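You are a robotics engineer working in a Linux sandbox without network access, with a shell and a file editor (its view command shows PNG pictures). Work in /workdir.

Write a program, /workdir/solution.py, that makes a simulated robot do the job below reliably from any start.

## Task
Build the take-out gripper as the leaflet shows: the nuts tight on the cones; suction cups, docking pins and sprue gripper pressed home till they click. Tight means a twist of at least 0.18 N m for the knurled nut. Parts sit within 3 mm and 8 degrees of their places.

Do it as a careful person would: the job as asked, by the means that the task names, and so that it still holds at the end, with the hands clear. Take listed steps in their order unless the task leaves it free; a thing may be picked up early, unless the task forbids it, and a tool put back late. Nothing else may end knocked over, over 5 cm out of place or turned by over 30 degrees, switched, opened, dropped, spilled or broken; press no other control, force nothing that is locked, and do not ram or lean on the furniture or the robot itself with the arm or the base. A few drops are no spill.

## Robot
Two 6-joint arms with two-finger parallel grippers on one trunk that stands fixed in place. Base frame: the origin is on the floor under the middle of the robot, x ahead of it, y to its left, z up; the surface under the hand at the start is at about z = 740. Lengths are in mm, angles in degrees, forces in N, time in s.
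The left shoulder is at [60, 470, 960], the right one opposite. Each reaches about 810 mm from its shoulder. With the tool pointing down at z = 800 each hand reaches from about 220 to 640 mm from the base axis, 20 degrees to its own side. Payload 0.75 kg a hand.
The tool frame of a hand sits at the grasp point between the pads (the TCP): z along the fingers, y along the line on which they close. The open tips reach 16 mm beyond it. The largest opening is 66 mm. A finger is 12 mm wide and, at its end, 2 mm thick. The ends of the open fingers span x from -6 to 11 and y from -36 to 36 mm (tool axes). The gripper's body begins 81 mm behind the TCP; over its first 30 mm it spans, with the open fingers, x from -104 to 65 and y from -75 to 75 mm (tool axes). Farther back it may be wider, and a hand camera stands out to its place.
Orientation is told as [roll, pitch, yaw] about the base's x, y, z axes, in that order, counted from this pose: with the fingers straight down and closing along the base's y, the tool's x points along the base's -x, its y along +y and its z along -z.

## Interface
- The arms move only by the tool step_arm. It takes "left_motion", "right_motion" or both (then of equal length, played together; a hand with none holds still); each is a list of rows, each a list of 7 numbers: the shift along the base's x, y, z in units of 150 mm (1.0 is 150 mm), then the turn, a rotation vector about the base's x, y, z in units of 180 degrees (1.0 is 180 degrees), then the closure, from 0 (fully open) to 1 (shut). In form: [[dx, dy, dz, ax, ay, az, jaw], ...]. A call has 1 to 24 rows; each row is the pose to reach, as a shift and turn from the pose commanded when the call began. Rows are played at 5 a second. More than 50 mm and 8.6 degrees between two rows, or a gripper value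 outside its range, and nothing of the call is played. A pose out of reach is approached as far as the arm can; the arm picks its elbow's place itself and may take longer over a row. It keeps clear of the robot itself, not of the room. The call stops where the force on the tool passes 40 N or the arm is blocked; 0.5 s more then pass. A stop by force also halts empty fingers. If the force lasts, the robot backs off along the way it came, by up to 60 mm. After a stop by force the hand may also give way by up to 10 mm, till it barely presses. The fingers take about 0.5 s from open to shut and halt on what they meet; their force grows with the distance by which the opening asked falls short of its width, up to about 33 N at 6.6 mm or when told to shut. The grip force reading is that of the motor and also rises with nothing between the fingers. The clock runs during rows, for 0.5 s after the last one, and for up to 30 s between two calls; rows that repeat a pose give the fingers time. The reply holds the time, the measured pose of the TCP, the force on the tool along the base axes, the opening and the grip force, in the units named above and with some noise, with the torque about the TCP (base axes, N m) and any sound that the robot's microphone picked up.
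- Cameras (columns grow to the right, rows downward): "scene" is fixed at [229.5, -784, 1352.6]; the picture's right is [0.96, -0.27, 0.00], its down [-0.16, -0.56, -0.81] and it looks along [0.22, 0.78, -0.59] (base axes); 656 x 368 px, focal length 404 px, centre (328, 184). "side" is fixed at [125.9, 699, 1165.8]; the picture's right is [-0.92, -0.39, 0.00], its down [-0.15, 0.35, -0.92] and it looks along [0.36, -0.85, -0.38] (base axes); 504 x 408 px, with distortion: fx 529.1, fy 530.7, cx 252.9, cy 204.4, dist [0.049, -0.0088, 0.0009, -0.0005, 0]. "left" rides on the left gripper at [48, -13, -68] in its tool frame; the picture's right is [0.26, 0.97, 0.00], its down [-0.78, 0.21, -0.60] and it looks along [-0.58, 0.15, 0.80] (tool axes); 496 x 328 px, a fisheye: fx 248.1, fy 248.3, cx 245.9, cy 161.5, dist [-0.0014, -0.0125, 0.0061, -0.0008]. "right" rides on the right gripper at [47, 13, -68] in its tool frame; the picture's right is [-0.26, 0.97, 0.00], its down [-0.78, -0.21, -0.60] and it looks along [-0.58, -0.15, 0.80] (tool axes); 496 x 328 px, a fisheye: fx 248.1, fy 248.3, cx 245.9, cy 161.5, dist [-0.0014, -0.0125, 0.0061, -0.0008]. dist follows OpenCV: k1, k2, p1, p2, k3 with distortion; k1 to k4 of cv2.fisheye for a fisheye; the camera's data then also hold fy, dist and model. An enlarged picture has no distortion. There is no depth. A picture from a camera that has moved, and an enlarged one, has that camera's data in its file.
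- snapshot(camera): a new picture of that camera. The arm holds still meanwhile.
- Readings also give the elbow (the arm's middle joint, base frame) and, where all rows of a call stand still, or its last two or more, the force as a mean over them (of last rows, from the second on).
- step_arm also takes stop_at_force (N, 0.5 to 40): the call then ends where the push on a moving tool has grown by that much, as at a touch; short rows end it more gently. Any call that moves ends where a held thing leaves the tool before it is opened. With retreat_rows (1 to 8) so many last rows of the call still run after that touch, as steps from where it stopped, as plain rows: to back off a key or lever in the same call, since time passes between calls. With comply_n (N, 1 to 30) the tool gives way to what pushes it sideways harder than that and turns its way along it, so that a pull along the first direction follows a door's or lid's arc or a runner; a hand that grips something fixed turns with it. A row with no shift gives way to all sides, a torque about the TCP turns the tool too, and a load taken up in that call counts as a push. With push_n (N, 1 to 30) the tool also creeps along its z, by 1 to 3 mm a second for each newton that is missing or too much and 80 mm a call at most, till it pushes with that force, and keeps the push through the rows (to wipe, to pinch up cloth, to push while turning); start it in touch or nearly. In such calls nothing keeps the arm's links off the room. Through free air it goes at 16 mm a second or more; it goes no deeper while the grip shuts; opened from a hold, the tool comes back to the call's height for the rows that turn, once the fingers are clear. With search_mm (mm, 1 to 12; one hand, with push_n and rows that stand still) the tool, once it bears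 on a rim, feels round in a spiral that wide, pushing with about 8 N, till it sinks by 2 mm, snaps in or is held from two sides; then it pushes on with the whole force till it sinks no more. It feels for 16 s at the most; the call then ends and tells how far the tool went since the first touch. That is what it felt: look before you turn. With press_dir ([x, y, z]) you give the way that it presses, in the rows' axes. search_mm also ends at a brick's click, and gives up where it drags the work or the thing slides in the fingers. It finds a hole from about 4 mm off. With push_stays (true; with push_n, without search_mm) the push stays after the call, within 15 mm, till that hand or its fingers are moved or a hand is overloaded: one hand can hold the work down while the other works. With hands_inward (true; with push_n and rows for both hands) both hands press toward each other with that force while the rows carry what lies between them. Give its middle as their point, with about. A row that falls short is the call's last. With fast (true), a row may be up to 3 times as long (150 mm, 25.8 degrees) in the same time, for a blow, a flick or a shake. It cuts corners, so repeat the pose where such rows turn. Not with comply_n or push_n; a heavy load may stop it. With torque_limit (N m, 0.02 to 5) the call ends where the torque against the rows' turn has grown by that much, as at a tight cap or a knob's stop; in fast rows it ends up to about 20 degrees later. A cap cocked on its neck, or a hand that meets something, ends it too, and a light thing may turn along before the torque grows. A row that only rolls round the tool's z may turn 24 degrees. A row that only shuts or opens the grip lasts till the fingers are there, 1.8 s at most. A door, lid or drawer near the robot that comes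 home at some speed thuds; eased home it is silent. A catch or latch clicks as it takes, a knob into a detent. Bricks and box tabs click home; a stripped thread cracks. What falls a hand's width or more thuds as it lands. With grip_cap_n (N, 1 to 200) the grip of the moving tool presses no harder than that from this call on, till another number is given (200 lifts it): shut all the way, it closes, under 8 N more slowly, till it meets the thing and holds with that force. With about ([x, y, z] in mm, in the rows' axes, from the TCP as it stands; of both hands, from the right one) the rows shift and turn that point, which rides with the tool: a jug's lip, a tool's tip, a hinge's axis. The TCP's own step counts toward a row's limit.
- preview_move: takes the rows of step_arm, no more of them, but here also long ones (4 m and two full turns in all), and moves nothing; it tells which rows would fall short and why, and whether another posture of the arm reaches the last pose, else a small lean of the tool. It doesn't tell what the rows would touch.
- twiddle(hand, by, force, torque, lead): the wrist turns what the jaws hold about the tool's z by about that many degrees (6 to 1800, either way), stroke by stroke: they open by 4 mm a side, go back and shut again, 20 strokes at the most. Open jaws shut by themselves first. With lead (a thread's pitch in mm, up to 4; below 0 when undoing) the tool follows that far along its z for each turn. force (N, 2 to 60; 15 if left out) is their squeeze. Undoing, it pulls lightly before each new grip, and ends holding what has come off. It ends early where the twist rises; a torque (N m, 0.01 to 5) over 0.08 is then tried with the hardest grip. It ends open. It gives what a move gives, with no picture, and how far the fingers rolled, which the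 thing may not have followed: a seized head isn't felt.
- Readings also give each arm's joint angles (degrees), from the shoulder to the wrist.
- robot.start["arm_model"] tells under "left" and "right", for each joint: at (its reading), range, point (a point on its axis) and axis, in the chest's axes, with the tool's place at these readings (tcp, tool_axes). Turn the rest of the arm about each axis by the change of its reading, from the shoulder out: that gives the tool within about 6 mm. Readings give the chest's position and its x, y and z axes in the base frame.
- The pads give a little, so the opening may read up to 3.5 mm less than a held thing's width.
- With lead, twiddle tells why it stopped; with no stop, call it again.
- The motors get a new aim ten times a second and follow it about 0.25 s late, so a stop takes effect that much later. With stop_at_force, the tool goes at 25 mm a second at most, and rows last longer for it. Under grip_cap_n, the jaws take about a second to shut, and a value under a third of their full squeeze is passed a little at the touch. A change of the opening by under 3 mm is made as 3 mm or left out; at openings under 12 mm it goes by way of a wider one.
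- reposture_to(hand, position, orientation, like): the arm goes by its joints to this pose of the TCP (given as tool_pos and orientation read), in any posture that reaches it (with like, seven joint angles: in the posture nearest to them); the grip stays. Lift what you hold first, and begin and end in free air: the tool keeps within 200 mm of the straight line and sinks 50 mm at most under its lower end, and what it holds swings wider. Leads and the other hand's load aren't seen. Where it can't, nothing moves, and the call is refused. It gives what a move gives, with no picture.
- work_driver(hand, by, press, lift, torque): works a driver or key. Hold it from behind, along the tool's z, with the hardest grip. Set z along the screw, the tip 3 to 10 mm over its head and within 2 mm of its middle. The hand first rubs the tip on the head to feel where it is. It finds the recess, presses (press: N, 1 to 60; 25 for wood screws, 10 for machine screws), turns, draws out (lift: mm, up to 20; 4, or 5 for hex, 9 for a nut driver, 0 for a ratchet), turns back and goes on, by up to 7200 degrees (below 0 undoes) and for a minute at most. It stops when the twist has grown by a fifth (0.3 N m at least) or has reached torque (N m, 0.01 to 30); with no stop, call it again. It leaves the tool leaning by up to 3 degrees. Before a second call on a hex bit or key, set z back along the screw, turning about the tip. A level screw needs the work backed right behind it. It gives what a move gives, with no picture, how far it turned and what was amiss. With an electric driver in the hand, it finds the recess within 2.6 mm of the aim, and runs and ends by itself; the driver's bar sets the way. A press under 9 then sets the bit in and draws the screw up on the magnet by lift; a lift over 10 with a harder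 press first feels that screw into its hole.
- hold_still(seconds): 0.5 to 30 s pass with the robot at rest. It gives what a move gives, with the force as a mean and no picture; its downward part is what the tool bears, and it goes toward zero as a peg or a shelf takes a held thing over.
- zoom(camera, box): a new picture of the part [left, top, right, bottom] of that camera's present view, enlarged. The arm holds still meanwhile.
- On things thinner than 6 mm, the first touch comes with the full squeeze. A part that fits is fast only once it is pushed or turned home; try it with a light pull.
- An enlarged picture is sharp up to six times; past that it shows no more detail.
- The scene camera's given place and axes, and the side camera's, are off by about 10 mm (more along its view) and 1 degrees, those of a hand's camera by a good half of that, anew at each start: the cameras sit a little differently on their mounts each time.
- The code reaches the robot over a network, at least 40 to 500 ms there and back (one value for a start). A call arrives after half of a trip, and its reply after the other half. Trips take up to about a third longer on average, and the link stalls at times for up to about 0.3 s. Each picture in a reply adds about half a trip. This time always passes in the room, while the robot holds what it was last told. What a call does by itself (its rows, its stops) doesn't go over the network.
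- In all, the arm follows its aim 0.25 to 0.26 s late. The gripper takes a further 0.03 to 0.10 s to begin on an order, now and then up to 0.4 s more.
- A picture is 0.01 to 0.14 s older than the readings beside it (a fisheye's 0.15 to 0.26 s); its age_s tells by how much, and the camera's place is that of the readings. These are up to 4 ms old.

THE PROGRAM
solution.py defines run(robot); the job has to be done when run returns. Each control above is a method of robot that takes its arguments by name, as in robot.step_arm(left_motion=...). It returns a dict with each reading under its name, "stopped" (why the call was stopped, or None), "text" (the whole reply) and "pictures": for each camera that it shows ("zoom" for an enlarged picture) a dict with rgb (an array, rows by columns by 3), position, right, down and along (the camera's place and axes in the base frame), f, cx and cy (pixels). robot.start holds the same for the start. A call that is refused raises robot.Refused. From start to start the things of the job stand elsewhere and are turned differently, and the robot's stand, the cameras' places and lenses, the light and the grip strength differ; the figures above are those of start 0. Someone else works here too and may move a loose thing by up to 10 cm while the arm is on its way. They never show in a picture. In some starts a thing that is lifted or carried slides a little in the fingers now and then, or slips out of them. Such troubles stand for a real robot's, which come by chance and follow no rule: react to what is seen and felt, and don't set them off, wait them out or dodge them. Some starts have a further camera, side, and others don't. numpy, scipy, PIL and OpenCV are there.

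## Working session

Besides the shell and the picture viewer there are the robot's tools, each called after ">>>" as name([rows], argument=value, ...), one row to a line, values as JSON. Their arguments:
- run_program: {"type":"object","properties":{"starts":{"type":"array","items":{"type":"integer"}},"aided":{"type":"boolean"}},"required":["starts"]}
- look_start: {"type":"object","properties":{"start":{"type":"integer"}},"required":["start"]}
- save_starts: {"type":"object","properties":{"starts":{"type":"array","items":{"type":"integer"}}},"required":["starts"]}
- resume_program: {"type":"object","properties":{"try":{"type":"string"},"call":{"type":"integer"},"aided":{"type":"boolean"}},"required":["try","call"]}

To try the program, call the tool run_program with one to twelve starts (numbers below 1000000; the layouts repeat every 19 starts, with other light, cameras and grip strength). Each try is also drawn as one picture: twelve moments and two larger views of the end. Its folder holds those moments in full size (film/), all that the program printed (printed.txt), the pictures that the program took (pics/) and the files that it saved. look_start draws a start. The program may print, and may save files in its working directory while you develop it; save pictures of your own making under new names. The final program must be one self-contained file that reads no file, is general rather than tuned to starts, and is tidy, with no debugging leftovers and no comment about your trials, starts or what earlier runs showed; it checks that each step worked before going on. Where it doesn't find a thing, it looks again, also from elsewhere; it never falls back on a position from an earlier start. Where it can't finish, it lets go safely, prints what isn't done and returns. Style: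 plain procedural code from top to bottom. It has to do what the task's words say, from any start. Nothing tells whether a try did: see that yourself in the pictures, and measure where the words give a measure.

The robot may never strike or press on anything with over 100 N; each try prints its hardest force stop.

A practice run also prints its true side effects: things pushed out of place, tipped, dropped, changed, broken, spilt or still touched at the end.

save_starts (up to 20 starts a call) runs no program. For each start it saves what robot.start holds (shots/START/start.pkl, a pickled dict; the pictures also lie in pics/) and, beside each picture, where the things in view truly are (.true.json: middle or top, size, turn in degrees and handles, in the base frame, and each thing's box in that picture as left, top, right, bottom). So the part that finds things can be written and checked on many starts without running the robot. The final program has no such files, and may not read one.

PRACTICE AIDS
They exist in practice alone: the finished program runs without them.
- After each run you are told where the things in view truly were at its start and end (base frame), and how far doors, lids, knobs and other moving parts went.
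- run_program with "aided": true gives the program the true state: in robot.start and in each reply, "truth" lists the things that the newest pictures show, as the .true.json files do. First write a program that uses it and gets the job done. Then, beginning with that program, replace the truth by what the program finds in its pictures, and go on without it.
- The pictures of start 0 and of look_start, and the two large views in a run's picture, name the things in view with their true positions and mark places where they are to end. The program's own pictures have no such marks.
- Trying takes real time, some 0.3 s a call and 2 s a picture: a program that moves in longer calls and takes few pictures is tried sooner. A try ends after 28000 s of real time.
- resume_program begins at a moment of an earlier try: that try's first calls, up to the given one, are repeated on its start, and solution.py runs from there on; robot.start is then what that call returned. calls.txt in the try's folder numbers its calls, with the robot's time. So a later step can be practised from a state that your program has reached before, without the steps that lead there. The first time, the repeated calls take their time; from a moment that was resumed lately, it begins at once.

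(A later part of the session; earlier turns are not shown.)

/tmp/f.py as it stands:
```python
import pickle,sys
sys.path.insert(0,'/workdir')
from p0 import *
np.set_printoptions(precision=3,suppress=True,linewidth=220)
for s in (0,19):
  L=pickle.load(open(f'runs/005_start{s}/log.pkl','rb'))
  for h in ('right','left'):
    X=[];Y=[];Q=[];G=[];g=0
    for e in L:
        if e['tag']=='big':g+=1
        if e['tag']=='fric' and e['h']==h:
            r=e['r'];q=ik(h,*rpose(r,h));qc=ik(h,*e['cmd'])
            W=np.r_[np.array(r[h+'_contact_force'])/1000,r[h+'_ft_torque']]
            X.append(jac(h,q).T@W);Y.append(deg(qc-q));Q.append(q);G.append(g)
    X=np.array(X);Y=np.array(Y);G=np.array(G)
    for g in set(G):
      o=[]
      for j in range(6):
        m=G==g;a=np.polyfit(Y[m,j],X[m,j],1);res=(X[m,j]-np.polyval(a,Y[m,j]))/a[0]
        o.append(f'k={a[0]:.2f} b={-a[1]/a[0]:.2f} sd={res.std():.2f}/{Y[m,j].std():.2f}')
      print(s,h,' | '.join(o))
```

```bash
cd /workdir && sed -n 1201,1750p solution.py
```

```text
    p, R = true_pose(hand)
    glide(hand, *lifted(hand, p, R, height), step=10, rest=2)


def change_opening(hand, opening):
    """Open or shut the empty fingers, higher up if they would meet something."""
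    arm = W.arm[hand]
    if abs(arm.gap - opening) < 2:
        return order_opening(hand, opening)
    fingers = np.array([hand_points(gap)[:2 * len(FINGER)] for gap in np.linspace(arm.gap, opening, 5)])
    for _ in range(3):
        room = clearance(placed(fingers, *true_pose(hand)))
        if room.min() < min(room[0], 10) - 1:
            rise(hand, 25)
    set_opening(hand, opening)


def parked(hand):
    return norm(true_pose(hand)[0] - PARKING[hand]) < 40


def park(hand):
    if not parked(hand):
        travel(hand, PARKING[hand], attitude(bearing(hand, PARKING[hand]), rad(10)), rest=0)


def use(hand):
    """Get the other arm out of the way."""
    park(HANDS[1 - HANDS.index(hand)])


# ---------------------------------------------------------------- planning

# For each kind: the opening that passes over it, the heights at which it is gripped, the height over
# the plate at which its foot meets the stud or the hole, and the height at which it is let go.
OPENING = {"cone": 45.0, "nut": 36.0, "cup": 38.0, "sprue": 34.0, "pin": 28.0}
GRIP_HEIGHTS = {"cone": (0,), "nut": (0,), "cup": (15, 22), "sprue": (33, 50), "pin": (48, 62)}
SIDE_GRIP_HEIGHTS = {"cone": (8, 11), "nut": (8, 11), "cup": (17,), "sprue": (35, 47), "pin": (45, 60)}
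ENTRY = {"cone": STUD_HEIGHT, "nut": STUD_HEIGHT, "cup": STUD_HEIGHT, "sprue": 0.0, "pin": 0.0}
HOME = {"cone": 0.0, "nut": 22.0, "cup": 46.0, "sprue": -12.0, "pin": -13.0}
THREAD_START, THREAD_PITCH = 31.0, 1.5
TIGHT_TWIST = 0.18
TILTS = rad([0, 8, -8, 15, -15, 21, -21, 27, -27, 33, -33, 39, -39, 45, -45])
SPINS = np.array([about_z(angle) for angle in rad(np.arange(0, 360, 10))])
HOOK_HEIGHT = {"cone": 19.5, "nut": 11.5, "cup": 24.5}
PADS = FINGERTIP - 5 * UP
ROOMY, TIGHT, BARELY, SCRAPING = 12.0, 4.0, 0.0, -2.5
NEVER = -1000.0


def make_grip(kind, tilt, height, aside=0.0, cost=0.0):
    """How a part sits in the hand: its foot and its axes in the tool frame."""
    R = attitude(0, tilt)
    height = max(height, 2.5 + abs(5.5 * np.sign(tilt) - aside) * abs(np.sin(tilt)) + 5 * np.cos(tilt))
    pads = FINGERTIP + (aside, 0, -10 if height > 30 else -5)
    end_on = 15 * max(-tilt - rad(12), 0) * (height > 30)       # the camera would look along the rod
    cost += 4 * abs(tilt) + 0.2 * (tilt < 0) + end_on
    return SimpleNamespace(kind=kind, foot=pads - height * R[2], R=R.T, cost=cost)


def rolled(grip, angle):
    """The grip with the fingers closing along a sloping line, which a soft part allows."""
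    slope = turn(angle * np.cross([0, 1, 0], grip.R[:, 2]))
    return SimpleNamespace(kind=grip.kind, foot=PADS + slope @ (grip.foot - PADS), R=slope @ grip.R,
                           cost=grip.cost + 25 * abs(angle))


def seated(kind, foot, R):
    """The grip that the pads make of a pose: the part midway between them and, unless it is soft, square to them."""
    along = (PADS - foot) @ R[:, 2]
    middle = (foot + along * R[:, 2]) * (1, 0, 1)
    if kind != "cup":
        R = turn(np.cross(R[:, 2], R[:, 2] * (1, 0, 1))) @ R
    return SimpleNamespace(kind=kind, foot=middle - along * R[:, 2], R=R)


def list_grips(kind):
    grips = [make_grip(kind, tilt, height, aside, 2.5 * k + abs(aside))
             for k, height in enumerate(GRIP_HEIGHTS[kind]) for tilt in TILTS for aside in (0, -2.5, 2.5)]
    angles = rad([0, 9, -9, 16, -16] if kind == "cup" else [0])
    return sorted((rolled(grip, angle) for grip in grips for angle in angles), key=lambda grip: grip.cost)


def list_side_grips(kind):
    """Grips for a part that has fallen."""
    return [SimpleNamespace(kind=kind, foot=FINGERTIP - depth * UP - height * R[2], R=R.T, cost=cost)
            for cost, depth in ((0.0, 7.0), (1.5, 3.5)) for height in SIDE_GRIP_HEIGHTS[kind]
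            for R in (attitude(0, tilt) for tilt in rad(np.r_[-150:-29:6, 30:151:6]))]


GRIPS = {kind: list_grips(kind) for kind in GRIP_HEIGHTS}
SIDE_GRIPS = {kind: list_side_grips(kind) for kind in GRIP_HEIGHTS}


def tool_pose(grip, foot, R):
    """The pose of the tool that has its part at this foot with these axes."""
    axes = R @ grip.R.T
    return foot - axes @ grip.foot, axes


def make_place(kind, point, R=LEVEL, final=False, keyed=False):
    """A pose for a part, measured from the plate; where it is keyed, the turn about the part's axis matters."""
    return SimpleNamespace(kind=kind, point=np.array(point), R=R, final=final, keyed=keyed, on_table=point[2] < -20)


def list_places():
    points = {"cone": STUDS, "nut": STUDS, "sprue": HOLES[1:2], "cup": STUDS, "pin": HOLES[::2]}
    return [make_place(kind, point + HOME[kind] * UP, final=True, keyed=kind == "sprue")
            for kind in points for point in points[kind]]


def open_places(kind):
    return [place for place in W.places if place.kind == kind and not any(part.place is place for part in W.parts)]


def place_pose(place):
    return on_plate(place.point), about_z(W.plate[3]) @ place.R


def stack_under(foot):
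    return [part for part in W.parts if norm((part.foot - foot)[:2]) < 8]


def strain(hand, p, R):
    """A little for each awkward thing in a posture."""
    q = np.abs(np.degrees(joints_for(hand, p, R))).T
    return (0.05 * np.maximum(0, stretch(hand, p, R) - 565) + 0.08 * np.maximum(0, np.abs(q[4] - 66) - 38)
            + 0.002 * q[5] + 0.03 * np.maximum(0, q[5] - 145) + 0.004 * q[3])


def rate_spins(hand, grip, foot, R, lift, sunk):
    """For each spin of a grip about the part's axis: how well the hand can be there (0 is best), and its room.

    The fingertips may reach below the part's lowest point by as much as sunk gives.
    An arm at full stretch counts as short of room, and so does a pose like one that was found blocked.
    """
    p, axes = tool_pose(grip, foot, R @ SPINS)
    able = reachable(hand, p + lift * UP, axes, UTMOST_REACH) & ((np.abs(axes[:, 2, 1]) < 0.1) | (R[2, 2] > 0.9))
    scores, room = np.full((2, len(SPINS)), NEVER)
    if able.any():
        points = placed(hand_points(OPENING[grip.kind]), p, axes)
        able &= reachable(hand, p, axes, UTMOST_REACH)
        able &= points[:, :FINGER_ENDS, 2].min(1) > foot[2] - foot_over_floor(grip.kind, R) - sunk
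    if able.any():
        room[able] = np.minimum(clearance(points[able], stack_under(foot), FINGER_ENDS), ROOMY)
        for spot, pose in W.balks:
            alike = np.abs(axes[:, :, 1] @ pose[:, 1]) > np.cos(rad(22))
            alike &= axes[:, :, 2] @ pose[:, 2] > np.cos(rad(14))
            room -= 5 * (alike & (np.linalg.norm(p - spot, axis=1) < 20) & able)
        scores = -(ROOMY - room) ** 2 / ROOMY - strain(hand, p, axes)
        at_ease = reachable(hand, p + lift * UP, axes) & reachable(hand, p, axes)
        room = np.where(at_ease, room, np.minimum(room, TIGHT - 1))
    return scores, room


def with_room(rating, least):
    return np.where(rating[1] >= least, rating[0], NEVER)


def rate_taking(hand, grip, part):
    return rate_spins(hand, grip, part.foot, part.R, 40.0, -1.0)


def rate_putting(hand, grip, place):
    lift = 20.0 if place.on_table else ENTRY[place.kind] - place.point[2] + 8
    return rate_spins(hand, grip, *place_pose(place), lift, 5.0 if place.on_table else 20.0)


def plan_transfer(part, place, least, memo):
    """The best way to carry a part to a place, or just to take it up, in one grip; None if there is none."""
    def rated(rate, hand, grip, thing):
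        key = hand, id(grip), id(thing)
        if key not in memo:
            memo[key] = thing, rate(hand, grip, thing)
        return with_room(memo[key][1], least)

    best = None
    for grip in (SIDE_GRIPS if has_fallen(part) else GRIPS)[part.kind]:
        if best and best.score > -grip.cost - 0.5:
            break
        for hand in HANDS:
            taking = rated(rate_taking, hand, grip, part)
            if taking.max() == NEVER:
                continue
            putting = rated(rate_putting, hand, grip, place) if place else np.zeros(len(SPINS))
            if place and place.keyed:
                putting = np.maximum(putting, np.roll(putting, len(SPINS) // 2))
            else:
                putting = putting.max()
            scores = taking + putting - grip.cost
            if scores.max() > (best.score if best else NEVER / 2):
                p, R = tool_pose(grip, part.foot, part.R @ SPINS[scores.argmax()])
                best = SimpleNamespace(score=scores.max(), part=part, place=place, hand=hand, p=p, R=R, shift=None)
    return best


def moved(part, foot, R):
    return SimpleNamespace(**dict(vars(part), foot=foot, R=R))


def by_reach(spots):
    return sorted(spots, key=lambda spot: max(norm(place_pose(spot)[0] - shoulder) for shoulder in SHOULDER.values()))


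def table_places(part, tilts=(0,)):
    """Free places on the table, those in easy reach of both arms first."""
    spots = [make_place(part.kind, (x, y, TABLE_Z - PLATE_Z + foot_over_floor(part.kind, R)), R)
             for x in np.arange(-150, 60, 20.0) for y in np.arange(-300, 301, 20.0) for R in rest_axes(tilts)]
    shapes = np.array([part_points(part.kind, *place_pose(spot)) for spot in spots])
    room = clearance(shapes, [part], shapes.shape[1])
    return by_reach(spot for spot, gap, shape in zip(spots, room, shapes) if gap > 24 and shape[:, 0].min() > 245)


def standing_places(part, keyed=False):
    """Where a part can be stood on its way: a rod in a free hole of the plate, the others on the table."""
    if part.kind not in RODS:
        return table_places(part)[:24]
    holes = [hole for hole in HOLES if all(other is part for other in stack_under(on_plate(hole)))]
    return by_reach(make_place(part.kind, hole - 6 * UP, about_z(angle), keyed=keyed)
                    for hole in holes for angle in rad([0, 45, 90, 135] if keyed else [0]))


def best_plan(plans):
    return max(filter(None, plans), key=lambda plan: plan.score, default=None)


def plan_relay(part, spots, goals, least, memo):
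    """A move to one of the spots from which the part can go on to one of the goals."""
    plans, others = [], [other for other in W.parts if other is not part]
    for spot in spots:
        first = plan_transfer(part, spot, least, memo)
        if first:
            parts, W.parts, there = W.parts, others, moved(part, *place_pose(spot))
            second = best_plan([plan_transfer(there, goal, TIGHT, memo) for goal in goals])
            W.parts = parts
            if second:
                first.score += second.score
                plans.append(first)
        if len(plans) >= (12 if part.kind in RODS or has_fallen(part) else 4):
            break
    return best_plan(plans)


def plan_righting(part):
    """A move that stands a fallen part up or else lays it down so that the next move can; None if there is none."""
    stands, memo = standing_places(part), {}
    for least in (TIGHT, BARELY, SCRAPING):
        if plan_transfer(part, None, least, memo):
            plan = best_plan(plan_transfer(part, spot, least, memo) for spot in stands)
            if not plan:
                plan = plan_relay(part, table_places(part, REST_TILTS[part.kind][:1])[:120], stands[:3], least, memo)
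            if plan:
                return plan
    return None


def hook_attitudes():
    """Tool axes at which one corner of the shut fingers is lowest, and that corner."""
    R = np.array([attitude(heading, lean) @ about_z(spin) for heading in rad(np.arange(0, 360, 10))
                  for lean in rad(np.arange(20, 61, 4)) for spin in rad(np.arange(0, 360, 10))])
    R = R[(np.abs(R[:, 2, 0]) > 0.25) & (np.abs(R[:, 2, 1]) < 0.65)]
    x, y, _ = R[:, 2].T
    return R, FINGERTIP - np.column_stack([5.5 * np.sign(x), 2 * np.clip(y / 0.4, -1, 1), 0 * x])


def has_mouth(part):
    return part.kind in ("cone", "nut") and not has_fallen(part)


def hook_points(part, R):
    """Where fingers with these axes get a hold on a part: in its mouth, on its flat top or behind its back."""
    ahead = unit(R[:, :, 2] * (1, 1, 0))
    if not has_fallen(part):
        return part.foot + HOOK_HEIGHT[part.kind] * UP - 7 * ahead * (not has_mouth(part))
    rims = np.vstack([circle(part.foot + z * part.R[:, 2], radius, 36, part.R)[0] for z, radius in SHAPES[part.kind]])
    return rims[(rims @ (UP + 0.4 * ahead).T).argmax(0)] + 6 * ahead - 5 * UP


def best_hooks(part):
    """The best poses in which a hand has hooked a part with a corner of its shut fingers."""
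    R, corner = hook_attitudes()
    p = hook_points(part, R) - np.einsum("nij,nj->ni", R, corner)
    fingers, hooks = hand_points(0), []
    for hand in HANDS:
        able = np.flatnonzero(reachable(hand, p + 12 * UP, R, UTMOST_REACH) & reachable(hand, p, R, UTMOST_REACH))
        able = able[plate_distance(placed(fingers[:2 * len(FINGER):7], p[able], R[able])).min(-1) > -4]
        for some in np.array_split(able, len(able) // 300 + 1) if len(able) else ():
            room = clearance(placed(fingers, p[some], R[some]), [part], FINGER_ENDS, 8.0)
            scores = np.minimum(room, ROOMY) - 3 * np.abs(R[some, 2, 1]) - strain(hand, p[some], R[some]) / 2
            scores -= 0 if has_mouth(part) else 8 * (1 + R[some, 2, 2])
            hooks += [SimpleNamespace(score=score, part=part, hand=hand, p=p[k], R=R[k], corner=corner[k])
                      for score, k in zip(scores, some)]
    return sorted(hooks, key=lambda hook: -hook.score)[:150]


def can_draw(hook, shift):
    in_line = has_mouth(hook.part) or unit(shift[:2]) @ unit(hook.R[:2, 2]) < -np.cos(rad(30))
    return in_line and reachable(hook.hand, hook.p + shift + 12 * UP, hook.R, UTMOST_REACH)


def plan_slide(part):
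    """How to draw a part over the table, out of a tight corner, with a fingertip; None if there is no way.

    A part with no mouth may topple or roll aside, so it is drawn only a short way at a time.
    """
    if floor_of(part) > TABLE_Z + 2 or (part.kind in RODS and not has_fallen(part)):
        return None
    hooks, fingers, shape, best = best_hooks(part), hand_points(0), part_points(part.kind, part.foot, part.R), None
    stand_in = "cone" if part.kind == "cone" else "nut"       # needs as much room as a part that lies
    parts, W.parts = W.parts, [other for other in W.parts if other is not part]
    for direction in (about_z(angle)[:, 0] for angle in rad(np.arange(0, 360, 15))):
        for length in (30, 45, 60, 80, 100, 125):
            stages = np.linspace(0, length, length // 10 + 1)[:, None, None]
            room = clearance(shape + stages * direction, (), len(shape))
            near_edge = part.foot[0] + length * direction[0] < min(part.foot[0], W.plate[0] - 170) - 1
            shift = direction * (length if has_mouth(part) else 55)
            able = [hook for hook in hooks if can_draw(hook, shift)][:12]
            if room.min() < min(room[0], 8) - 1 or near_edge or not able:
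                break
            there = np.r_[(middle_point(part) + length * direction)[:2], TABLE_Z]
            taking = plan_transfer(SimpleNamespace(kind=stand_in, foot=there, R=LEVEL), None, 8.0, {})
            if taking:
                for hook in able:
                    way = np.linspace(hook.p, hook.p + shift, int(norm(shift) / 10) + 1)
                    room = clearance(placed(fingers, way, hook.R), (), FINGER_ENDS, 8.0)
                    narrowing = min(room[0], ROOMY) - min(room.min(), ROOMY)
                    score = hook.score - narrowing - 0.015 * length + taking.score / 5
                    if best is None or score > best.score:
                        best = SimpleNamespace(**dict(vars(hook), score=score, room=room.min(), shift=shift))
                break
    W.parts = parts
    return best if best and best.room > 2 * SCRAPING else None


def outlook(part):
    """How well a part could be taken if it were left till the others of its kind are mounted."""
    mounted = [SimpleNamespace(kind=part.kind, foot=place_pose(place)[0], R=LEVEL) for place in open_places(part.kind)]
    others = [other for other in W.parts if other is part or other.kind != part.kind or not is_loose(other)]
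    parts, W.parts = W.parts, others + mounted
    plan = plan_transfer(part, None, TIGHT, {})
    W.parts = parts
    return plan.score if plan else -35.0


def pair_up(kind):
    """Pairs of a loose part and its place, such that all get there with the least trouble.

    A part that is hemmed in goes first, since each mounted part leaves less room.
    """
    parts, places, memo = loose_parts(kind), open_places(kind), {}
    plans = [[not has_fallen(part) and plan_transfer(part, place, TIGHT, memo) for place in places] for part in parts]
    scores = np.array([[plan.score if plan else -25 for plan in row] for row in plans])
    delays = [2 * outlook(part) + 4 * part.setbacks for part in parts]
    pairs = sorted(zip(*linear_sum_assignment(scores, maximize=True)), key=lambda pair: delays[pair[0]] - scores[pair])
    return [(parts[i], places[j]) for i, j in pairs]


def plan_standing(part, place):
    """A move of a standing part: straight to its place, to a resting place, or a slide; None if there is none."""
    memo, spots = {}, standing_places(part, place.keyed)

    def carry(least):
        return plan_transfer(part, place, least, memo) or plan_relay(part, spots, [place], least, memo)

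    free = plan_transfer(part, None, TIGHT, memo)
    drag = None if free else plan_slide(part)
    steady = drag and has_mouth(part)
    plan = (carry(TIGHT) if free else steady and drag.room > TIGHT and drag) or carry(2.0) or (steady and drag)
    return plan or carry(BARELY) or carry(SCRAPING) or drag


def plan_move(pairs):
    """The next move for the first pair of a part and its place for which there is one, and that pair."""
    for part, place in pairs:
        plan = plan_righting(part) or plan_slide(part) if has_fallen(part) else plan_standing(part, place)
        if plan:
            return plan, (part, place)
    raise Trouble(f"no way was found to bring a {pairs[0][0].kind} to its place")


def plan_strokes(foot):
    """The hand, the grip and the longest sweep of spins with which a nut can be turned."""
    plans, count = [], len(SPINS)
    for tilt in TILTS:
        grip = make_grip("nut", tilt, 0, 0.0 if tilt else -1.5)
        for hand in HANDS:
            free = with_room(rate_spins(hand, grip, foot, LEVEL, 12.0, 0.0), 7.0) > -4.5
            q = joints_for(hand, *tool_pose(grip, foot, SPINS))
            joined = free & np.roll(free, 1) & (np.abs(q - np.roll(q, 1, 0)).max(1) < rad(25))
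            for first in range(count):
                steps = np.argmin(np.r_[joined[(first - np.arange(30)) % count], False])
                plans.append((steps - 10 * abs(tilt) - 3 * (tilt != 0) - 0.1 * (tilt < 0), steps, hand, grip, first))
    plans = [plan for plan in plans if plan[1] >= 2]
    if not plans:
        raise Trouble("no way was found to turn a nut")
    _, steps, hand, grip, first = max(plans, key=lambda plan: plan[0])
    return hand, grip, first * 2 * np.pi / count, steps * 2 * np.pi / count


# ---------------------------------------------------------------- looking about

SIGHT = unit(np.array([0.0, -0.25, 1.0]))       # in the camera's axes, a little above the fingers

# Viewpoints as swing, tilt, flip, distance; and points of the table, for the left arm, as x, y, swing.
CALIBRATION = [(-15, 0, 0, 380), (0, 5, 0, 230), (50, 15, 0, 190), (-50, 25, 0, 190), (0, 35, 0, 170), (45, 30, 1, 200)]
SURVEY = [(290, 110, 0), (570, 110, 20), (570, 350, 0), (320, 350, 0)]


def side(hand):
    return np.sign(SHOULDER[hand][1])


def viewpoint(hand, target, swing, tilt, flip, distance, lowest=0.0):
    """A free tool pose whose camera looks at the target, or None."""
    arm = W.arm[hand]
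    R = attitude(bearing(hand, target) - side(hand) * rad(swing), rad(tilt), flip)
    p = target - distance * (R @ arm.mount_R @ SIGHT) - R @ arm.mount_p
    for lift in range(0, 150, 10):
        there = within_reach(hand, p + lift * UP, R)
        if there[2] > lowest and clearance(placed(hand_points(FULL_OPENING), there, R)) > 22:
            return (there, R) if reachable(hand, there, R) else None
    return None


def in_sight(hand, p, R, points):
    """The share of the points that the hand's camera would see from a pose."""
    arm = W.arm[hand]
    eye = p + R @ arm.mount_p
    rays = points[:, None] + (eye - points)[:, None] * np.linspace(0.01, 1, 40)[None, :, None]
    deck = box_distance(rays, DECK_CENTRE, LEVEL, DECK_HALF)
    room = np.min([plate_distance(rays), leaflet_distance(rays) + 5, deck + 10], 0)
    return ((room.min(1) > 0) & (unit(points - eye) @ (R @ arm.mount_R @ SIGHT) > np.cos(rad(27)))).mean()


def viewpoints(hand, points, distance):
    """Poses from which the points can be seen, the best first."""
    target, rated = points.mean(0), []
    for swing in (0, 30, -30, 60, -60, 90, -90):
        for tilt, flip in ((0, 0), (15, 0), (30, 0), (15, 1), (30, 1), (42, 1)):
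            pose = viewpoint(hand, target, swing, tilt, flip, distance)
            if pose:
                ray = pose[0] + pose[1] @ W.arm[hand].mount_p - target
                score = in_sight(hand, *pose, points) + 0.3 * unit(ray)[2] - norm(ray) / 700 - abs(swing) / 2000
                rated.append((score, pose))
    return [pose for _, pose in sorted(rated, key=lambda entry: -entry[0])]


def look_from(hand, pose):
    travel(hand, *pose, rest=2)
    return look(hand)


def find_plate(hand):
    """Sight the plate from high up, trying other aims till it is found."""
    guess = W.plate[:3].copy()
    for dx, dy in ((0, 0), (-70, 0), (70, 0), (0, 100), (0, -100), (-70, 100), (-70, -100), (70, 100), (70, -100)):
        pose = viewpoint(hand, guess + (dx, dy, 0), *CALIBRATION[0], lowest=870)
        if pose and sight_plate(look_from(hand, pose), 70 if W.sightings else 180):
            return
    raise Trouble("the base plate was not found")


def calibrate(hand):
    """Fit an arm's error model to views of the plate, then look over its side of the table."""
    use(hand)
    find_plate(hand)
    W.leaflet = np.array([W.plate[0] + 150, W.plate[1], 0.0])
    pictures, sighted = [], 0
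    for settings in CALIBRATION[1:] * 2:
        pose = viewpoint(hand, W.plate[:3], *settings, lowest=870)
        if pose and sighted < len(CALIBRATION) - 1:
            view = look_from(hand, pose)
            sighted += bool(sight_plate(view, 60 if sighted < 3 else 0) or sight_plate(view, 60))
            pictures.append((hand, view.picture))
    if sighted < 3:
        raise Trouble(f"the {hand} camera could not make out the base plate")
    for x, y, swing in SURVEY:
        pose = viewpoint(hand, np.array([x, side(hand) * y, TABLE_Z]), swing, 0, 0, 290, lowest=870)
        if pose:
            pictures.append((hand, look_from(hand, pose).picture))
    return pictures


def survey():
    pictures = calibrate("right") + calibrate("left")
    find_leaflet(make_view(*entry) for entry in pictures)
    for entry in pictures:
        notice(make_view(*entry))
    search(list(SHAPES))


def search(kinds):
    """Look round the plate and then over the table till no part of these kinds is missing."""
    near = [on_plate(np.array([x, y, TABLE_Z - PLATE_Z])) for x, y in
            ((100, 70), (100, -70), (0, 160), (0, -160), (-105, 70), (-105, -70), (130, 200), (130, -200))]
    far = [np.array([x, y, TABLE_Z]) for y in (250, -250, 430, -430) for x in (270, 450, 630)]
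    last = [W.last_seen[kind] for kind in kinds if kind in W.last_seen]
    targets = near + far
    if last:
        targets = last + [on_plate(0 * UP)] + sorted(targets, key=lambda p: norm(p - last[0]))
    for target in targets:
        if all(missing(kind) <= 0 for kind in kinds):
            break
        hand = "left" if target[1] > 0 else "right"
        use(hand)
        for pose in viewpoints(hand, circle(target + 10 * UP, 20.0, 12)[0], 240)[3 * W.vain_searches:][:1]:
            notice(look_from(hand, pose))
    W.vain_searches = W.vain_searches + 1 if any(missing(kind) > 0 for kind in kinds) else 0


def other_rest(view, part, fit):
    """A way of resting that explains the picture of a part much better than its fit does, or None."""
    if fit and fit.share > 0.7:
        return None
    middle, floor = middle_point(part), TABLE_Z if floor_of(part) < RACK_FLOOR + 5 else W.plate[2]
    others = [other for other in loose_parts(part.kind) if other is not part]
    for ray in blobs(view, part.kind, floor):
        point = on_ray(view, ray, middle[2])
        if norm(point - middle) < min([45] + [norm(point - middle_point(other)) for other in others]):
            other = part_on_ray(view, part.kind, ray, floor, True)
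            if other and other.share > (fit.share + 0.15 if fit else 0.45):
                return other
    return None


def inspect(hand, part, hover):
    """Find a loose part exactly, from where the hand waits over it if it can be seen from there."""
    poses = [hover] if in_sight(hand, *hover, part_points(part.kind, part.foot, part.R)) > 0.85 else []
    for attempt in range(4):
        poses = poses or viewpoints(hand, part_points(part.kind, part.foot, part.R), 140)[attempt // 2:8:4]
        if not poses:
            break
        view = look_from(hand, poses.pop(0))
        notice(view)
        if not any(other is part for other in W.parts):
            break
        view = open_view(view, part.kind, floor_of(part), part)
        fit = fit_resting(view, part.kind, part.foot, part.R, 6)
        other = other_rest(view, part, fit)
        if other:
            part.foot, part.R, part.turn_known = other.foot, other.R, False
        elif fit and fit.scale > (1.2 if attempt == 0 else 0.9) and (fit.share > 0.45 or part.kind == "pin"):
            part.foot, part.R, part.turn_known = fit.foot, fit.R, False
            if part.kind != "sprue" or has_fallen(part):
                return
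            angle, mark = jaw_turn(view, part.foot, LEVEL)
            part.R, part.turn_known = about_z(angle), mark is not None
            if part.turn_known or attempt >= 2:
                return
    forget(part)
```

```bash
cd /workdir && sed -n 1751,2270p solution.py
```

```text
    raise Trouble(f"a {part.kind} was not where it had been seen")


# ---------------------------------------------------------------- handling

HELD_GAP = {"cone": 34.2, "nut": 25.9, "cup": 22.0, "sprue": 20.6, "pin": 15.0}
FEELERS = [(0, 0), (0, 0)] + [2.0 * about_z(angle)[:2, 0] for angle in rad([0, 180, 90, 270])]


def grips_it(hand, kind):
    return abs(W.arm[hand].gap - HELD_GAP[kind]) < (6.5 if kind == "cup" else 3.0)


def hover_pose(plan):
    """Where the hand waits, with its fingertips clear of the part's top."""
    return lifted(plan.hand, plan.p, plan.R, max(top_of(plan.part) + 40 - plan.p[2], 25))


def descend(hand, p, R, point, step):
    """Go to a pose; if a point of the tool ends beside its mark, come down to it once more."""
    glide(hand, p, R, step=step)
    if norm((tool_point(hand, point) - p - R @ point)[:2]) > 3:
        glide(hand, p + 5 * UP, R)
        glide(hand, p, R, step=2)


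def close_in(hand, p, R, point, start=8.0):
    """Bring a point of the tool down to where a pose has it, the last stretch slowly; tells whether it got there."""
    descend(hand, p + start * UP, R, point, 6.0)
    return creep(hand, point, p + R @ point)


def come_down(hand, p, R, start):
    """Go straight down to a pose from a height over it; a pose that turns out to be blocked is remembered."""
    W.balks.append((p, R))
    over = p + start * UP if reachable(hand, p + start * UP, R, UTMOST_REACH) else lifted(hand, p, R, start)[0]
    descend(hand, over, R, FINGERTIP, 25.0)
    arrived = close_in(hand, p, R, FINGERTIP, 12.0)
    if not arrived:
        relax(hand)
        if true_pose(hand)[0][2] > p[2] + 3:
            raise Trouble(f"the {hand} fingers met something on their way down")
    W.balks.pop()


def see_in_hand(view, doubt):
    """Measure how the held part sits between the fingers; doubt is by how many mm it is likely to have slid."""
    arm = W.arm[view.hand]
    kind, (p, R) = arm.held.kind, true_pose(view.hand, view.q)
    grip, soft = seated(kind, arm.grip.foot, arm.grip.R), kind == "cup"
    pinch = np.interp(arm.gap, (21.3, 25.3), (0.85, 1.0)) if soft else 1.0
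    mark = find_dot(view, arm.held.foot + MARK_HEIGHT[kind] * arm.held.R[:, 2]) if soft else None

    def rate(slid, drop=0, tilt=0, roll=0):
        swing = turn(rad([roll, tilt, 0]))
        foot, axes = p + R @ (PADS + swing @ (grip.foot - PADS)) - drop * UP, R @ swing @ grip.R
        give = (4.0 if soft else 1.5 if mark is None else 6.0) * slid
        spread = [slid, 0.8, slid, rad(give if soft else 0.5), rad(give), rad(give if soft else 0.5)]
        fit = fit_part(view, kind, foot, axes, R, spread, 2.5 * slid, pinch, mark)
        if fit is None or not -4 < (p + R @ PADS - fit.foot) @ fit.R[:, 2] < BULK[kind][1] + 4:
            return 0.0, None
        return fit.edges.good.sum() / max(len(fit.edges.good), 30), fit

    def merit(entry):
        """An outline tells little of a tilt, so a great change of tilt needs more evidence."""
        return entry[0] - min(0.45 * norm(np.cross(entry[1].R[:, 2], R @ grip.R[:, 2])), 0.2) if entry[1] else 0.0

    score, fit = rate(doubt)
    if score < 0.8:
        others = [rate(3.0, drop) for drop in range(-18, int(BULK[kind][1] / 2) + 1, 6)]
        others += [rate(3.0, drop, tilt) for drop in (0, -6) for tilt in (-45, -30, -15, 15, 30, 45)]
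        others += [rate(2.0, 0, tilt, roll) for tilt in (-15, 0, 15) for roll in (-14, 14) if soft]
        other = max(others, key=merit)
        if other[0] > 0.6 and merit(other) > score + 0.08:
            score, fit = other
    if score < 0.5:
        return False
    grip = SimpleNamespace(kind=kind, foot=R.T @ (fit.foot - p), R=R.T @ fit.R)
    if kind == "sprue":
        end_on = unit(view.p - fit.foot - MARK_HEIGHT[kind] * fit.R[:, 2]) @ fit.R[:, 2] > np.cos(rad(35))
        angle, mark = jaw_turn(view, fit.foot, fit.R, 5.0 if end_on else 2.5)
        if mark is not None and (end_on or not arm.held.turn_known):
            fit = end_on and rate(1.5)[1] or fit
            grip = SimpleNamespace(kind=kind, foot=R.T @ (fit.foot - p), R=R.T @ fit.R @ about_z(angle))
    arm.grip, arm.held.foot, arm.held.R = grip, fit.foot, R @ grip.R
    return True


def take(plan):
    hand, part, arm = plan.hand, plan.part, W.arm[plan.hand]
    hover = hover_pose(plan)
    change_opening(hand, OPENING[part.kind])
    travel(hand, *hover)
    come_down(hand, plan.p, plan.R, hover[0][2] - plan.p[2] - 16)
    set_opening(hand, 0)
    if not grips_it(hand, part.kind):
        W.balks.append((plan.p, plan.R))
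        set_opening(hand, OPENING[part.kind])
        raise Trouble(f"the fingers did not shut on the {part.kind}")
    p, R = true_pose(hand)
    arm.held, arm.taken_at, arm.at_place, arm.failures = part, (p, R), None, int(not plan.place.final)
    arm.grip = seated(part.kind, R.T @ (part.foot - p), R.T @ part.R)
    glide(hand, p + 20 * UP, R, step=7)
    rise(hand, 25)
    see_in_hand(look(hand), 1.5)


def slide(plan):
    """Hook a part with a corner of the shut fingers and draw it over the table; each miss makes it reach farther."""
    hand, part = plan.hand, plan.part
    misses = sum(norm(spot - part.foot) < 5 for spot in W.hooked)
    W.hooked.append(part.foot)
    plan.p = plan.p + 3 * (misses % 4) * plan.R[:, 2]
    hook = plan.p + plan.R @ plan.corner
    clear = top_of(part) + 4.5 - hook[2]
    change_opening(hand, 0)
    travel(hand, *hover_pose(plan))
    close_in(hand, plan.p + clear * UP, plan.R, plan.corner, 6.0)
    steer(hand, plan.corner, hook + (clear - 4) * UP, 1.0)
    creep(hand, plan.corner, hook, force=2.5)
    held_up = max(tool_point(hand, plan.corner)[2] - hook[2] - 3, 0.0)
    drive(hand, [joints_for(hand, plan.p + held_up * UP, plan.R)], rest=1, free=False, push=3.0)
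    glide(hand, plan.p + plan.shift, plan.R, step=5, free=False, push=3.0)
    p, R = true_pose(hand)
    part.foot = part.foot + (p + R @ plan.corner - hook) * (1, 1, 0)
    glide(hand, *lifted(hand, p, R, 8), step=3, free=False)
    rise(hand, 18 + clear)
    if not has_mouth(part):
        forget(part)


def foot_height(hand):
    return W.arm[hand].held.foot[2] - W.plate[2]


def press_home(hand, point, floor, hardest):
    """Push straight down, harder and harder, till there is a click or a point of the tool has sunk to a floor point."""
    before = tool_point(hand, point)
    for _ in range(0, hardest, 4):
        here = tool_point(hand, point)
        if W.clicked or here[2] < floor[2]:
            break
        nudge(hand, point, np.r_[0.5 * (floor - here)[:2], min(here[2] - before[2], 0.0)], push=4.0)
        before = here
    relax(hand)


def lead_in(hand, place, mouth):
    """Lower the held part onto its stud or into its hole, stirring it lightly on the rim; tells if it entered."""
    kind, foot = place.kind, W.arm[hand].grip.foot
    depth = min(ENTRY[kind] - place.point[2] + 1, 8 if kind in ("cone", "nut") else 14)
    W.clicked = False
    steer(hand, foot, mouth, 0.7)
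    creep(hand, foot, mouth - 4 * UP, stride=2.0, force=1.5)
    for radius in (1.5, 2.5, 3.5, 4.5, 0):
        if foot_height(hand) < ENTRY[kind] - 3.2:
            creep(hand, foot, np.r_[(mouth + tool_point(hand, foot))[:2] / 2, mouth[2] - depth], stride=3.0)
            return W.clicked or foot_height(hand) < ENTRY[kind] - 4.5
        if radius:
            stir(hand, foot, mouth, radius, 1.0)
    return False


def lead_home(hand, place, pose_at):
    """Take a part that has entered all the way down; tells whether it can be let go there."""
    kind, foot = place.kind, W.arm[hand].grip.foot
    if kind in ("cone", "nut"):
        end = THREAD_START if kind == "nut" else HOME[kind]
        glide(hand, *pose_at(end + 8), step=5, free=False)
        glide(hand, *pose_at(end - 1), step=3, free=False, rest=1)
        if foot_height(hand) > end + 1.5:
            nudge(hand, foot, 0 * UP, push=5.0)
        relax(hand)
        return foot_height(hand) < end + 4
    p, R = pose_at(HOME[kind] - 3)
    press_home(hand, foot, p + R @ foot, 20 * place.final)
    return W.clicked or not place.final or (kind != "sprue" and foot_height(hand) < HOME[kind] + 5)


def press_on_top(part):
    """Push a part that sits in its place home with the shut fingertips."""
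    hand, R = part.left_by
    top = place_pose(part.place)[0] + BULK[part.kind][1] * UP
    edge = FINGERTIP - (5.5 * np.clip(R[2, 0] / 0.2, -1, 1), 0, 0)
    p, W.clicked = top - R @ edge, False
    use(hand)
    change_opening(hand, 0)
    travel(hand, *lifted(hand, p, R, 30))
    close_in(hand, p + 12 * UP, R, edge, 5.0)
    steer(hand, edge, top + 5 * UP, 1.0)
    creep(hand, edge, top - 10 * UP)
    press_home(hand, edge, top - 12 * UP, 24)
    rise(hand, 30)
    part.setbacks += 1
    height = height_in_place(confirm(hand, part), part)
    part.tight = W.clicked or (part.setbacks > 2 and height is not None and height < HOME[part.kind] + 1)
    if not part.tight:
        raise Trouble(f"a {part.kind} would not click home")


def let_go(hand, place):
    arm = W.arm[hand]
    part, arm.held = arm.held, None
    foot, part.R = place_pose(place)
    part.foot = np.r_[part.foot[:2], TABLE_Z + foot_over_floor(part.kind, part.R)] if place.on_table else foot
    part.foot[2] += (THREAD_START - HOME["nut"]) * (place.final and part.kind == "nut")
    p, R = true_pose(hand)
    if place.final:
        part.place, part.left_by, part.setbacks, part.stalls = place, (hand, R), 0, 0
        part.tight = part.kind == "cone" or (part.kind != "nut" and W.clicked)
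    set_opening(hand, OPENING[part.kind])
    glide(hand, p + 12 * UP, R, step=6)
    rise(hand, max(top_of(part), 0 if place.on_table else W.plate[2] + STUD_HEIGHT) + 20 - p[2])
    if place.final:
        confirm(hand, part)


def confirm(hand, part):
    """Make sure that a part is where it was left; gives the view that shows it."""
    view = look(hand)
    for attempt in range(3):
        if attempt:
            poses = viewpoints(hand, part_points(part.kind, part.foot, part.R), 160)[4 * attempt - 4:]
            view = look_from(hand, poses[0]) if poses else view
        like = likeness(view, part.kind, part.foot, part.R)
        if like.seen > 0.3 and like.inside > 0.42:
            return view
    forget(part)
    raise Trouble(f"a {part.kind} did not stay in its place")


def set_down(hand, place, pose_at):
    """Leave the held part on the table."""
    foot = W.arm[hand].grip.foot
    close_in(hand, *pose_at(place.point[2] + 3), foot)
    creep(hand, foot, np.r_[tool_point(hand, foot)[:2], place_pose(place)[0][2] - 2], stride=1.5, force=2.5)
    relax(hand)
    let_go(hand, place)


def put_back(hand):
    """Leave the held part where it was taken up."""
    arm = W.arm[hand]
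    part, (p, R) = arm.held, arm.taken_at
    travel(hand, *lifted(hand, p, R, 45))
    creep(hand, FINGERTIP, p + R @ FINGERTIP, force=2.5)
    relax(hand)
    arm.held = None
    forget(part)
    W.balks.append((p, R))
    set_opening(hand, OPENING[part.kind])
    rise(hand, 45)


def rate_placing(hand, place, least):
    """For each spin of the held part, how well it can be left at a place."""
    scores = with_room(rate_putting(hand, W.arm[hand].grip, place), least)
    if place.keyed:
        scores[np.arange(len(SPINS)) % (len(SPINS) // 2) > 0] = NEVER
    return scores


def put(hand, place):
    """Carry the held part to a place and leave it there."""
    arm = W.arm[hand]
    entry = place.point[2] + 12 if place.on_table else ENTRY[place.kind]
    spin, offset, feelers, doubts = None, np.zeros(3), list(FEELERS), 0

    def pose_at(height):
        foot, R = place_pose(place)
        return tool_pose(arm.grip, foot + offset + (height - place.point[2]) * UP, R @ SPINS[spin])

    def choose_spin():
        scores = rate_placing(hand, place, SCRAPING)
        if scores.max() == NEVER:
            raise Trouble(f"the {place.kind} can't be brought to its place as it is held")
        return spin if spin is not None and scores[spin] > scores.max() - 3 else scores.argmax()

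    for attempt in range(len(FEELERS) + 4):
        spin = choose_spin()
        hover = lifted(hand, *pose_at(entry), 24)
        view = look_from(hand, hover)
        if not (arm.gap > 6 if place.on_table else grips_it(hand, place.kind)):
            raise Trouble(f"the {place.kind} is no longer held as it was")
        seen = None if place.on_table else sight_plate(view)
        sure = see_in_hand(view, 1.0 if attempt == 0 else 2.0)
        if spin != choose_spin() or norm(lifted(hand, *pose_at(entry), 24)[0] - hover[0]) > 10:
            continue
        if place.on_table:
            return set_down(hand, place, pose_at)
        doubts += not sure
        if not sure and doubts == 1:
            continue
        if not sure and place.kind not in ("cone", "nut"):
            arm.failures += 2
            raise Trouble(f"the {place.kind} can't be made out in the fingers")
        offset = np.r_[feelers.pop(0), 0.0]
        offset += 0.7 * seeming_shift(view, seen, place.point + (entry - place.point[2]) * UP) if seen else 0
        close_in(hand, *pose_at(entry + 4), arm.grip.foot)
        p, R = pose_at(entry)
        arm.at_place = place
        if lead_in(hand, place, p + R @ arm.grip.foot) and lead_home(hand, place, pose_at):
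            return let_go(hand, place)
        arm.at_place = None
        relax(hand)
        glide(hand, *pose_at(entry + 8), step=4, free=False)
        if not feelers:
            break
    raise Trouble(f"the {place.kind} would not go into its place")


def seeming_shift(view, seen, point):
    """How far from where the model has it a point of the plate appeared in a picture."""
    return view.p + view.R @ seen.R.T @ (point - seen.p) - on_plate(point)


def height_in_place(view, part):
    """The height of a mounted part's foot over the plate, or None where it can't be made out."""
    fit = fit_part(view, part.kind, part.foot, part.R, LEVEL, [0.5, 0.5, 4.0, FIXED, FIXED, FIXED], 5)
    like = fit and likeness(view, part.kind, fit.foot, fit.R)
    if fit is None or fit.edges.good.sum() < 12 or fit.edges.good.mean() < 0.3 or like.inside < 0.42:
        return None
    return fit.foot[2] - W.plate[2]


def tighten(nut):
    """Run a nut down its stud, stroke by stroke, till it sits on its cone and the fingers slip round it."""
    hand, grip, first, sweep = plan_strokes(place_pose(nut.place)[0])
    upright = abs(grip.R[0, 2]) < 0.01

    def pose_at(spin, lift=0.0):
        return tool_pose(grip, nut.foot + lift * UP, about_z(spin))

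    def swing(end, sink=0.0, **options):
        axes = true_pose(hand)[1] @ grip.R
        start = first - sweep / 2 + wrap(np.arctan2(axes[1, 0], axes[0, 0]) - first + sweep / 2)
        count = int(abs(end - start) / rad(21 if options.get("fast") else 7.3)) + 1
        way = zip(np.linspace(start, end, count + 1)[1:], np.linspace(0, -sink, count + 1)[1:])
        drive(hand, [joints_for(hand, *pose_at(*step)) for step in way], **options)

    def off_centre(spin):
        p, R = pose_at(spin)
        return norm(tool_point(hand, PADS) - p - R @ PADS)

    def stroke(start, angle, **options):
        """Grip, turn and let go; gives the torque that was read at the end, or None if the turn was stopped."""
        swing(start, fast=upright)
        for tolerance in (2.0, 3.5):
            if off_centre(start) > tolerance:
                close_in(hand, *pose_at(start), PADS, 5.0)
        if off_centre(start) > 3.5:
            raise Trouble("the fingers could not be centred on the nut")
        set_opening(hand, 0)
        if not grips_it(hand, "nut"):
            raise Trouble("the fingers did not shut on the nut")
        sink = min(THREAD_PITCH * angle / (2 * np.pi), nut.foot[2] - W.plate[2] - HOME["nut"])
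        try:
            swing(start - angle, sink, free=False, push=2.0, **options)
            torque = W.reply[hand + "_ft_torque"][2]
            nut.foot[2] -= sink
        except Trouble:
            torque = None
        set_opening(hand, OPENING["nut"] + 4)
        if torque is None:
            take_over(hand)
        return torque

    use(hand)
    change_opening(hand, OPENING["nut"] + 4)
    nut.foot[:2] = place_pose(nut.place)[0][:2]
    stud_top = W.plate[2] + STUD_HEIGHT
    sight_plate(look_from(hand, lifted(hand, *pose_at(first), stud_top + 18 - nut.foot[2])))
    come_down(hand, *pose_at(first), stud_top + 6 - nut.foot[2])
    idle, turned, short = [], 0.0, min(sweep, rad(18 if upright else 28))
    while turned < rad(4000):
        for _ in range(int(np.ceil(rad(235) / sweep))):
            torque = stroke(first, sweep, torque_limit=0.14, fast=upright)
            turned += sweep
            if torque is None or (idle and torque > np.median(idle) + 0.14):
                torque = None
                break
            idle.append(torque)
        height = height_in_place(look(hand), nut)
        if height is not None:
            nut.foot[2] = W.plate[2] + max(height, HOME["nut"])
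        if torque is None:
            torques = [stroke(first - min(phase, sweep - short), short, rest=1) for phase in rad([0, 12, 24])]
            twists = [torque - np.median(idle or [0.08]) for torque in torques if torque is not None]
            height = height_in_place(look(hand), nut)
            nut.stalls += height is None or height < HOME["nut"] + 2
            if nut.stalls >= (1 if max(twists, default=0) > TIGHT_TWIST + 0.04 else 3):
                nut.foot[2], nut.tight = W.plate[2] + HOME["nut"], True
                return rise(hand, stud_top + 18 - nut.foot[2])
    raise Trouble("a nut would not run down its stud")


# ---------------------------------------------------------------- the job

STEPS = {"cone": "cone(s) to set on the studs", "nut": "nut(s) to tighten", "sprue": "sprue gripper to press home",
         "cup": "suction cup(s) to press home", "pin": "docking pin(s) to press home"}


def advance(kind):
    """Make one move toward having the parts of a kind mounted."""
    if missing(kind) > 0 and not (W.vain_searches and loose_parts(kind)):
        search([kind])
    if not loose_parts(kind):
        raise Trouble(f"no loose {kind} was found")
    plan, (part, place) = plan_move(pair_up(kind))
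    part.setbacks += 1
    for _ in range(3):
        hand, hover = plan.hand, hover_pose(plan)
        use(hand)
        change_opening(hand, OPENING[kind])
        inspect(hand, part, hover)
        plan = plan_move([(part, place)])[0]
        if plan.hand == hand and norm(hover_pose(plan)[0] - hover[0]) < 40:
            break
    use(plan.hand)
    if plan.shift is not None:
        slide(plan)
    else:
        take(plan)
        put(plan.hand, plan.place)
    part.setbacks = max(part.setbacks - 1, 0)


def put_away(hand):
    """Find a place for a part that is still in the hand: the more often it has failed, the plainer the place."""
    arm, part = W.arm[hand], W.arm[hand].held
    arm.failures += 1 if grips_it(hand, part.kind) else 3
    places = open_places(part.kind) * (arm.failures < 2) + standing_places(part) * (arm.failures < 3)
    places += table_places(part)[::5] + table_places(part, REST_TILTS[part.kind])[::7]
    for place in places * (arm.failures < 9):
        if rate_placing(hand, place, TIGHT).max() > NEVER:
            return put(hand, place)
    put_back(hand)


def recover():
    """After trouble: draw back, and find a place for what is in a hand or write it off."""
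    for hand in HANDS:
        arm = W.arm[hand]
        if arm.held:
            set_opening(hand, 0)
            place, arm.at_place = arm.at_place, None
            if place and (arm.gap < 6 or foot_height(hand) < ENTRY[place.kind] - 4.5):
                let_go(hand, place)
            elif arm.gap < 6:
                forget(arm.held)
                arm.held = None
        elif arm.gap > FULL_OPENING * (1 - arm.jaw) + 3:
            set_opening(hand, arm.gap + 10)
        if true_pose(hand)[0][2] < 900:
            rise(hand, 40)
        take_over(hand)
        if arm.held:
            put_away(hand)


def persist(work, done, patience):
    """Repeat a piece of work till it is done, putting up with so many setbacks."""
    setback, before = False, None
    for _ in range(70):
        try:
            if setback:
                recover()
            setback = False
            if done():
                return
            before = W.reply
            work()
        except Trouble:
            patience, setback = patience - (5 if W.reply is before else 1), True
            if patience < 0 or W.vain_searches >= 4:
                raise
    raise Trouble("the work made no headway")


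def slack_parts(kind):
    return [part for part in W.parts if part.kind == kind and part.place and not part.tight]


def work_on(kind):
    if not slack_parts(kind):
        advance(kind)
    elif kind == "nut":
        tighten(slack_parts(kind)[0])
    else:
        press_on_top(slack_parts(kind)[0])


def undone(kind):
    return len(open_places(kind)) + len(slack_parts(kind))


def withdraw(hand):
    """Leave whatever the hand holds on the table, and go clear of the work."""
    arm = W.arm[hand]
    arm.failures = 3
    try:
        persist(lambda: put_away(hand) if arm.held else park(hand), lambda: parked(hand) and not arm.held, 3)
    except Trouble as trouble:
        print(f"The {hand} hand could not be withdrawn: {trouble}.")


def run(robot):
    begin(robot)
    try:
        persist(survey, lambda: W.parts, 2)
        for kind in STEPS:
            W.vain_searches = 0
            persist(lambda: work_on(kind), lambda: not undone(kind), 12)
    except Trouble as trouble:
        print(f"Stopped: {trouble}.")
    W.vain_searches = 0
    for hand in sorted(HANDS, key=lambda hand: not W.arm[hand].held):
        withdraw(hand)
    left = [f"{undone(kind)} {name}" for kind, name in STEPS.items() if undone(kind)]
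    print("Not done: " + ", ".join(left) + "." if left else "The take-out gripper is built.")
```

```bash
cd /workdir && cat build.py; for f in a b b2 c d e f; do echo "== $f"; head -c 120 src/$f.py | cat -A | head -3; tail -c 60 src/$f.py | cat -A | tail -3; done; cat sh.sh; ls runs | tail -8
```

```text
import sys,zlib,base64,re
parts=[a for a in sys.argv[1:] if not a.endswith('.pkl')]
s=''.join(open(f'/workdir/src/{p}.py').read() for p in parts)
drop='#F' if 'dev' in parts else '#D'
s=''.join(re.sub(r'  #F$','',l) for l in s.splitlines(True) if not l.rstrip().endswith(drop))
for a in sys.argv[1:]:
    if a.endswith('.pkl'): s+='\nBLOB=%r\n'%base64.b64encode(zlib.compress(open(a,'rb').read()))
open('/workdir/solution.py','w').write(s)
== a
"""Builds the take-out gripper: cones, knurled nuts, sprue gripper, suction cups, docking pins.$
$
Lengths are in mm and a HANDS:$
        resync(W.arm[hand])$
        take_over(hand)$
== b
$
# ---------------------------------------------------------------- pictures$
$
n.miss[:3], np.degrees(seen.miss[3:]))  #D$
    return seen$
$
== b2
# ---------------------------------------------------------------- the parts in pictures$
$
# Outlines as (height, radius).leaflet = np.array(max(guesses)[1:]) - [LEAFLET_LIP, 0, 0]$
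== c
# ---------------------------------------------------------------- room for the hand$
$
# Radius and height of the cylindem out of the way."""$
    park(HANDS[1 - HANDS.index(hand)])$
== d
$
$
# ---------------------------------------------------------------- planning$
 grip, first * 2 * np.pi / count, steps * 2 * np.pi / count$
== e
$
$
# ---------------------------------------------------------------- looking about$
[2])$
    raise Trouble("a nut would not run down its stud")$
== f
$
$
# ---------------------------------------------------------------- the job$
(left) + "." if left else "The take-out gripper is built.")$
show () 
{ 
    awk -v a=$2 -v b=$3 '$1>=a && $1<=b' runs/$1/log.txt | grep -v -E "${4:-zzzz}" | sed -E 's/ +/ /g; s/\(([-0-9.]+)\)/\1/g' | cut -c1-${W:-175}
}
027_start1008
027_start1009
027_start1010
027_start1011
028_start149
029_start149
030_start149
031_start149
```

```bash
cd /workdir && python3 - <<'E'
s=open('build.py').read()
s=s.replace("for a in sys.argv[1:]:\n    if a.endswith","s=re.sub(r'\\n+(# -{20,})',r'\\n\\n\\n\\1',s)\nfor a in sys.argv[1:]:\n    if a.endswith")
open('build.py','w').write(s)
E
python3 build.py a b b2 c d e f && diff solution.py old/final_v9.py; python3 chk.py | grep -v shadow; cp solution.py old/final_v9b.py; md5sum solution.py
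```

```text
419d418
< 
688d686
< 
1053,1054d1050
< 
< 
unused top ['run']
attrs never read set()
lines 2274 longest [120, 120, 120, 119, 119, 119, 118, 118] over120 0
[]
0b4b18a8b4cd32eaa26066fba81c9234  solution.py
```

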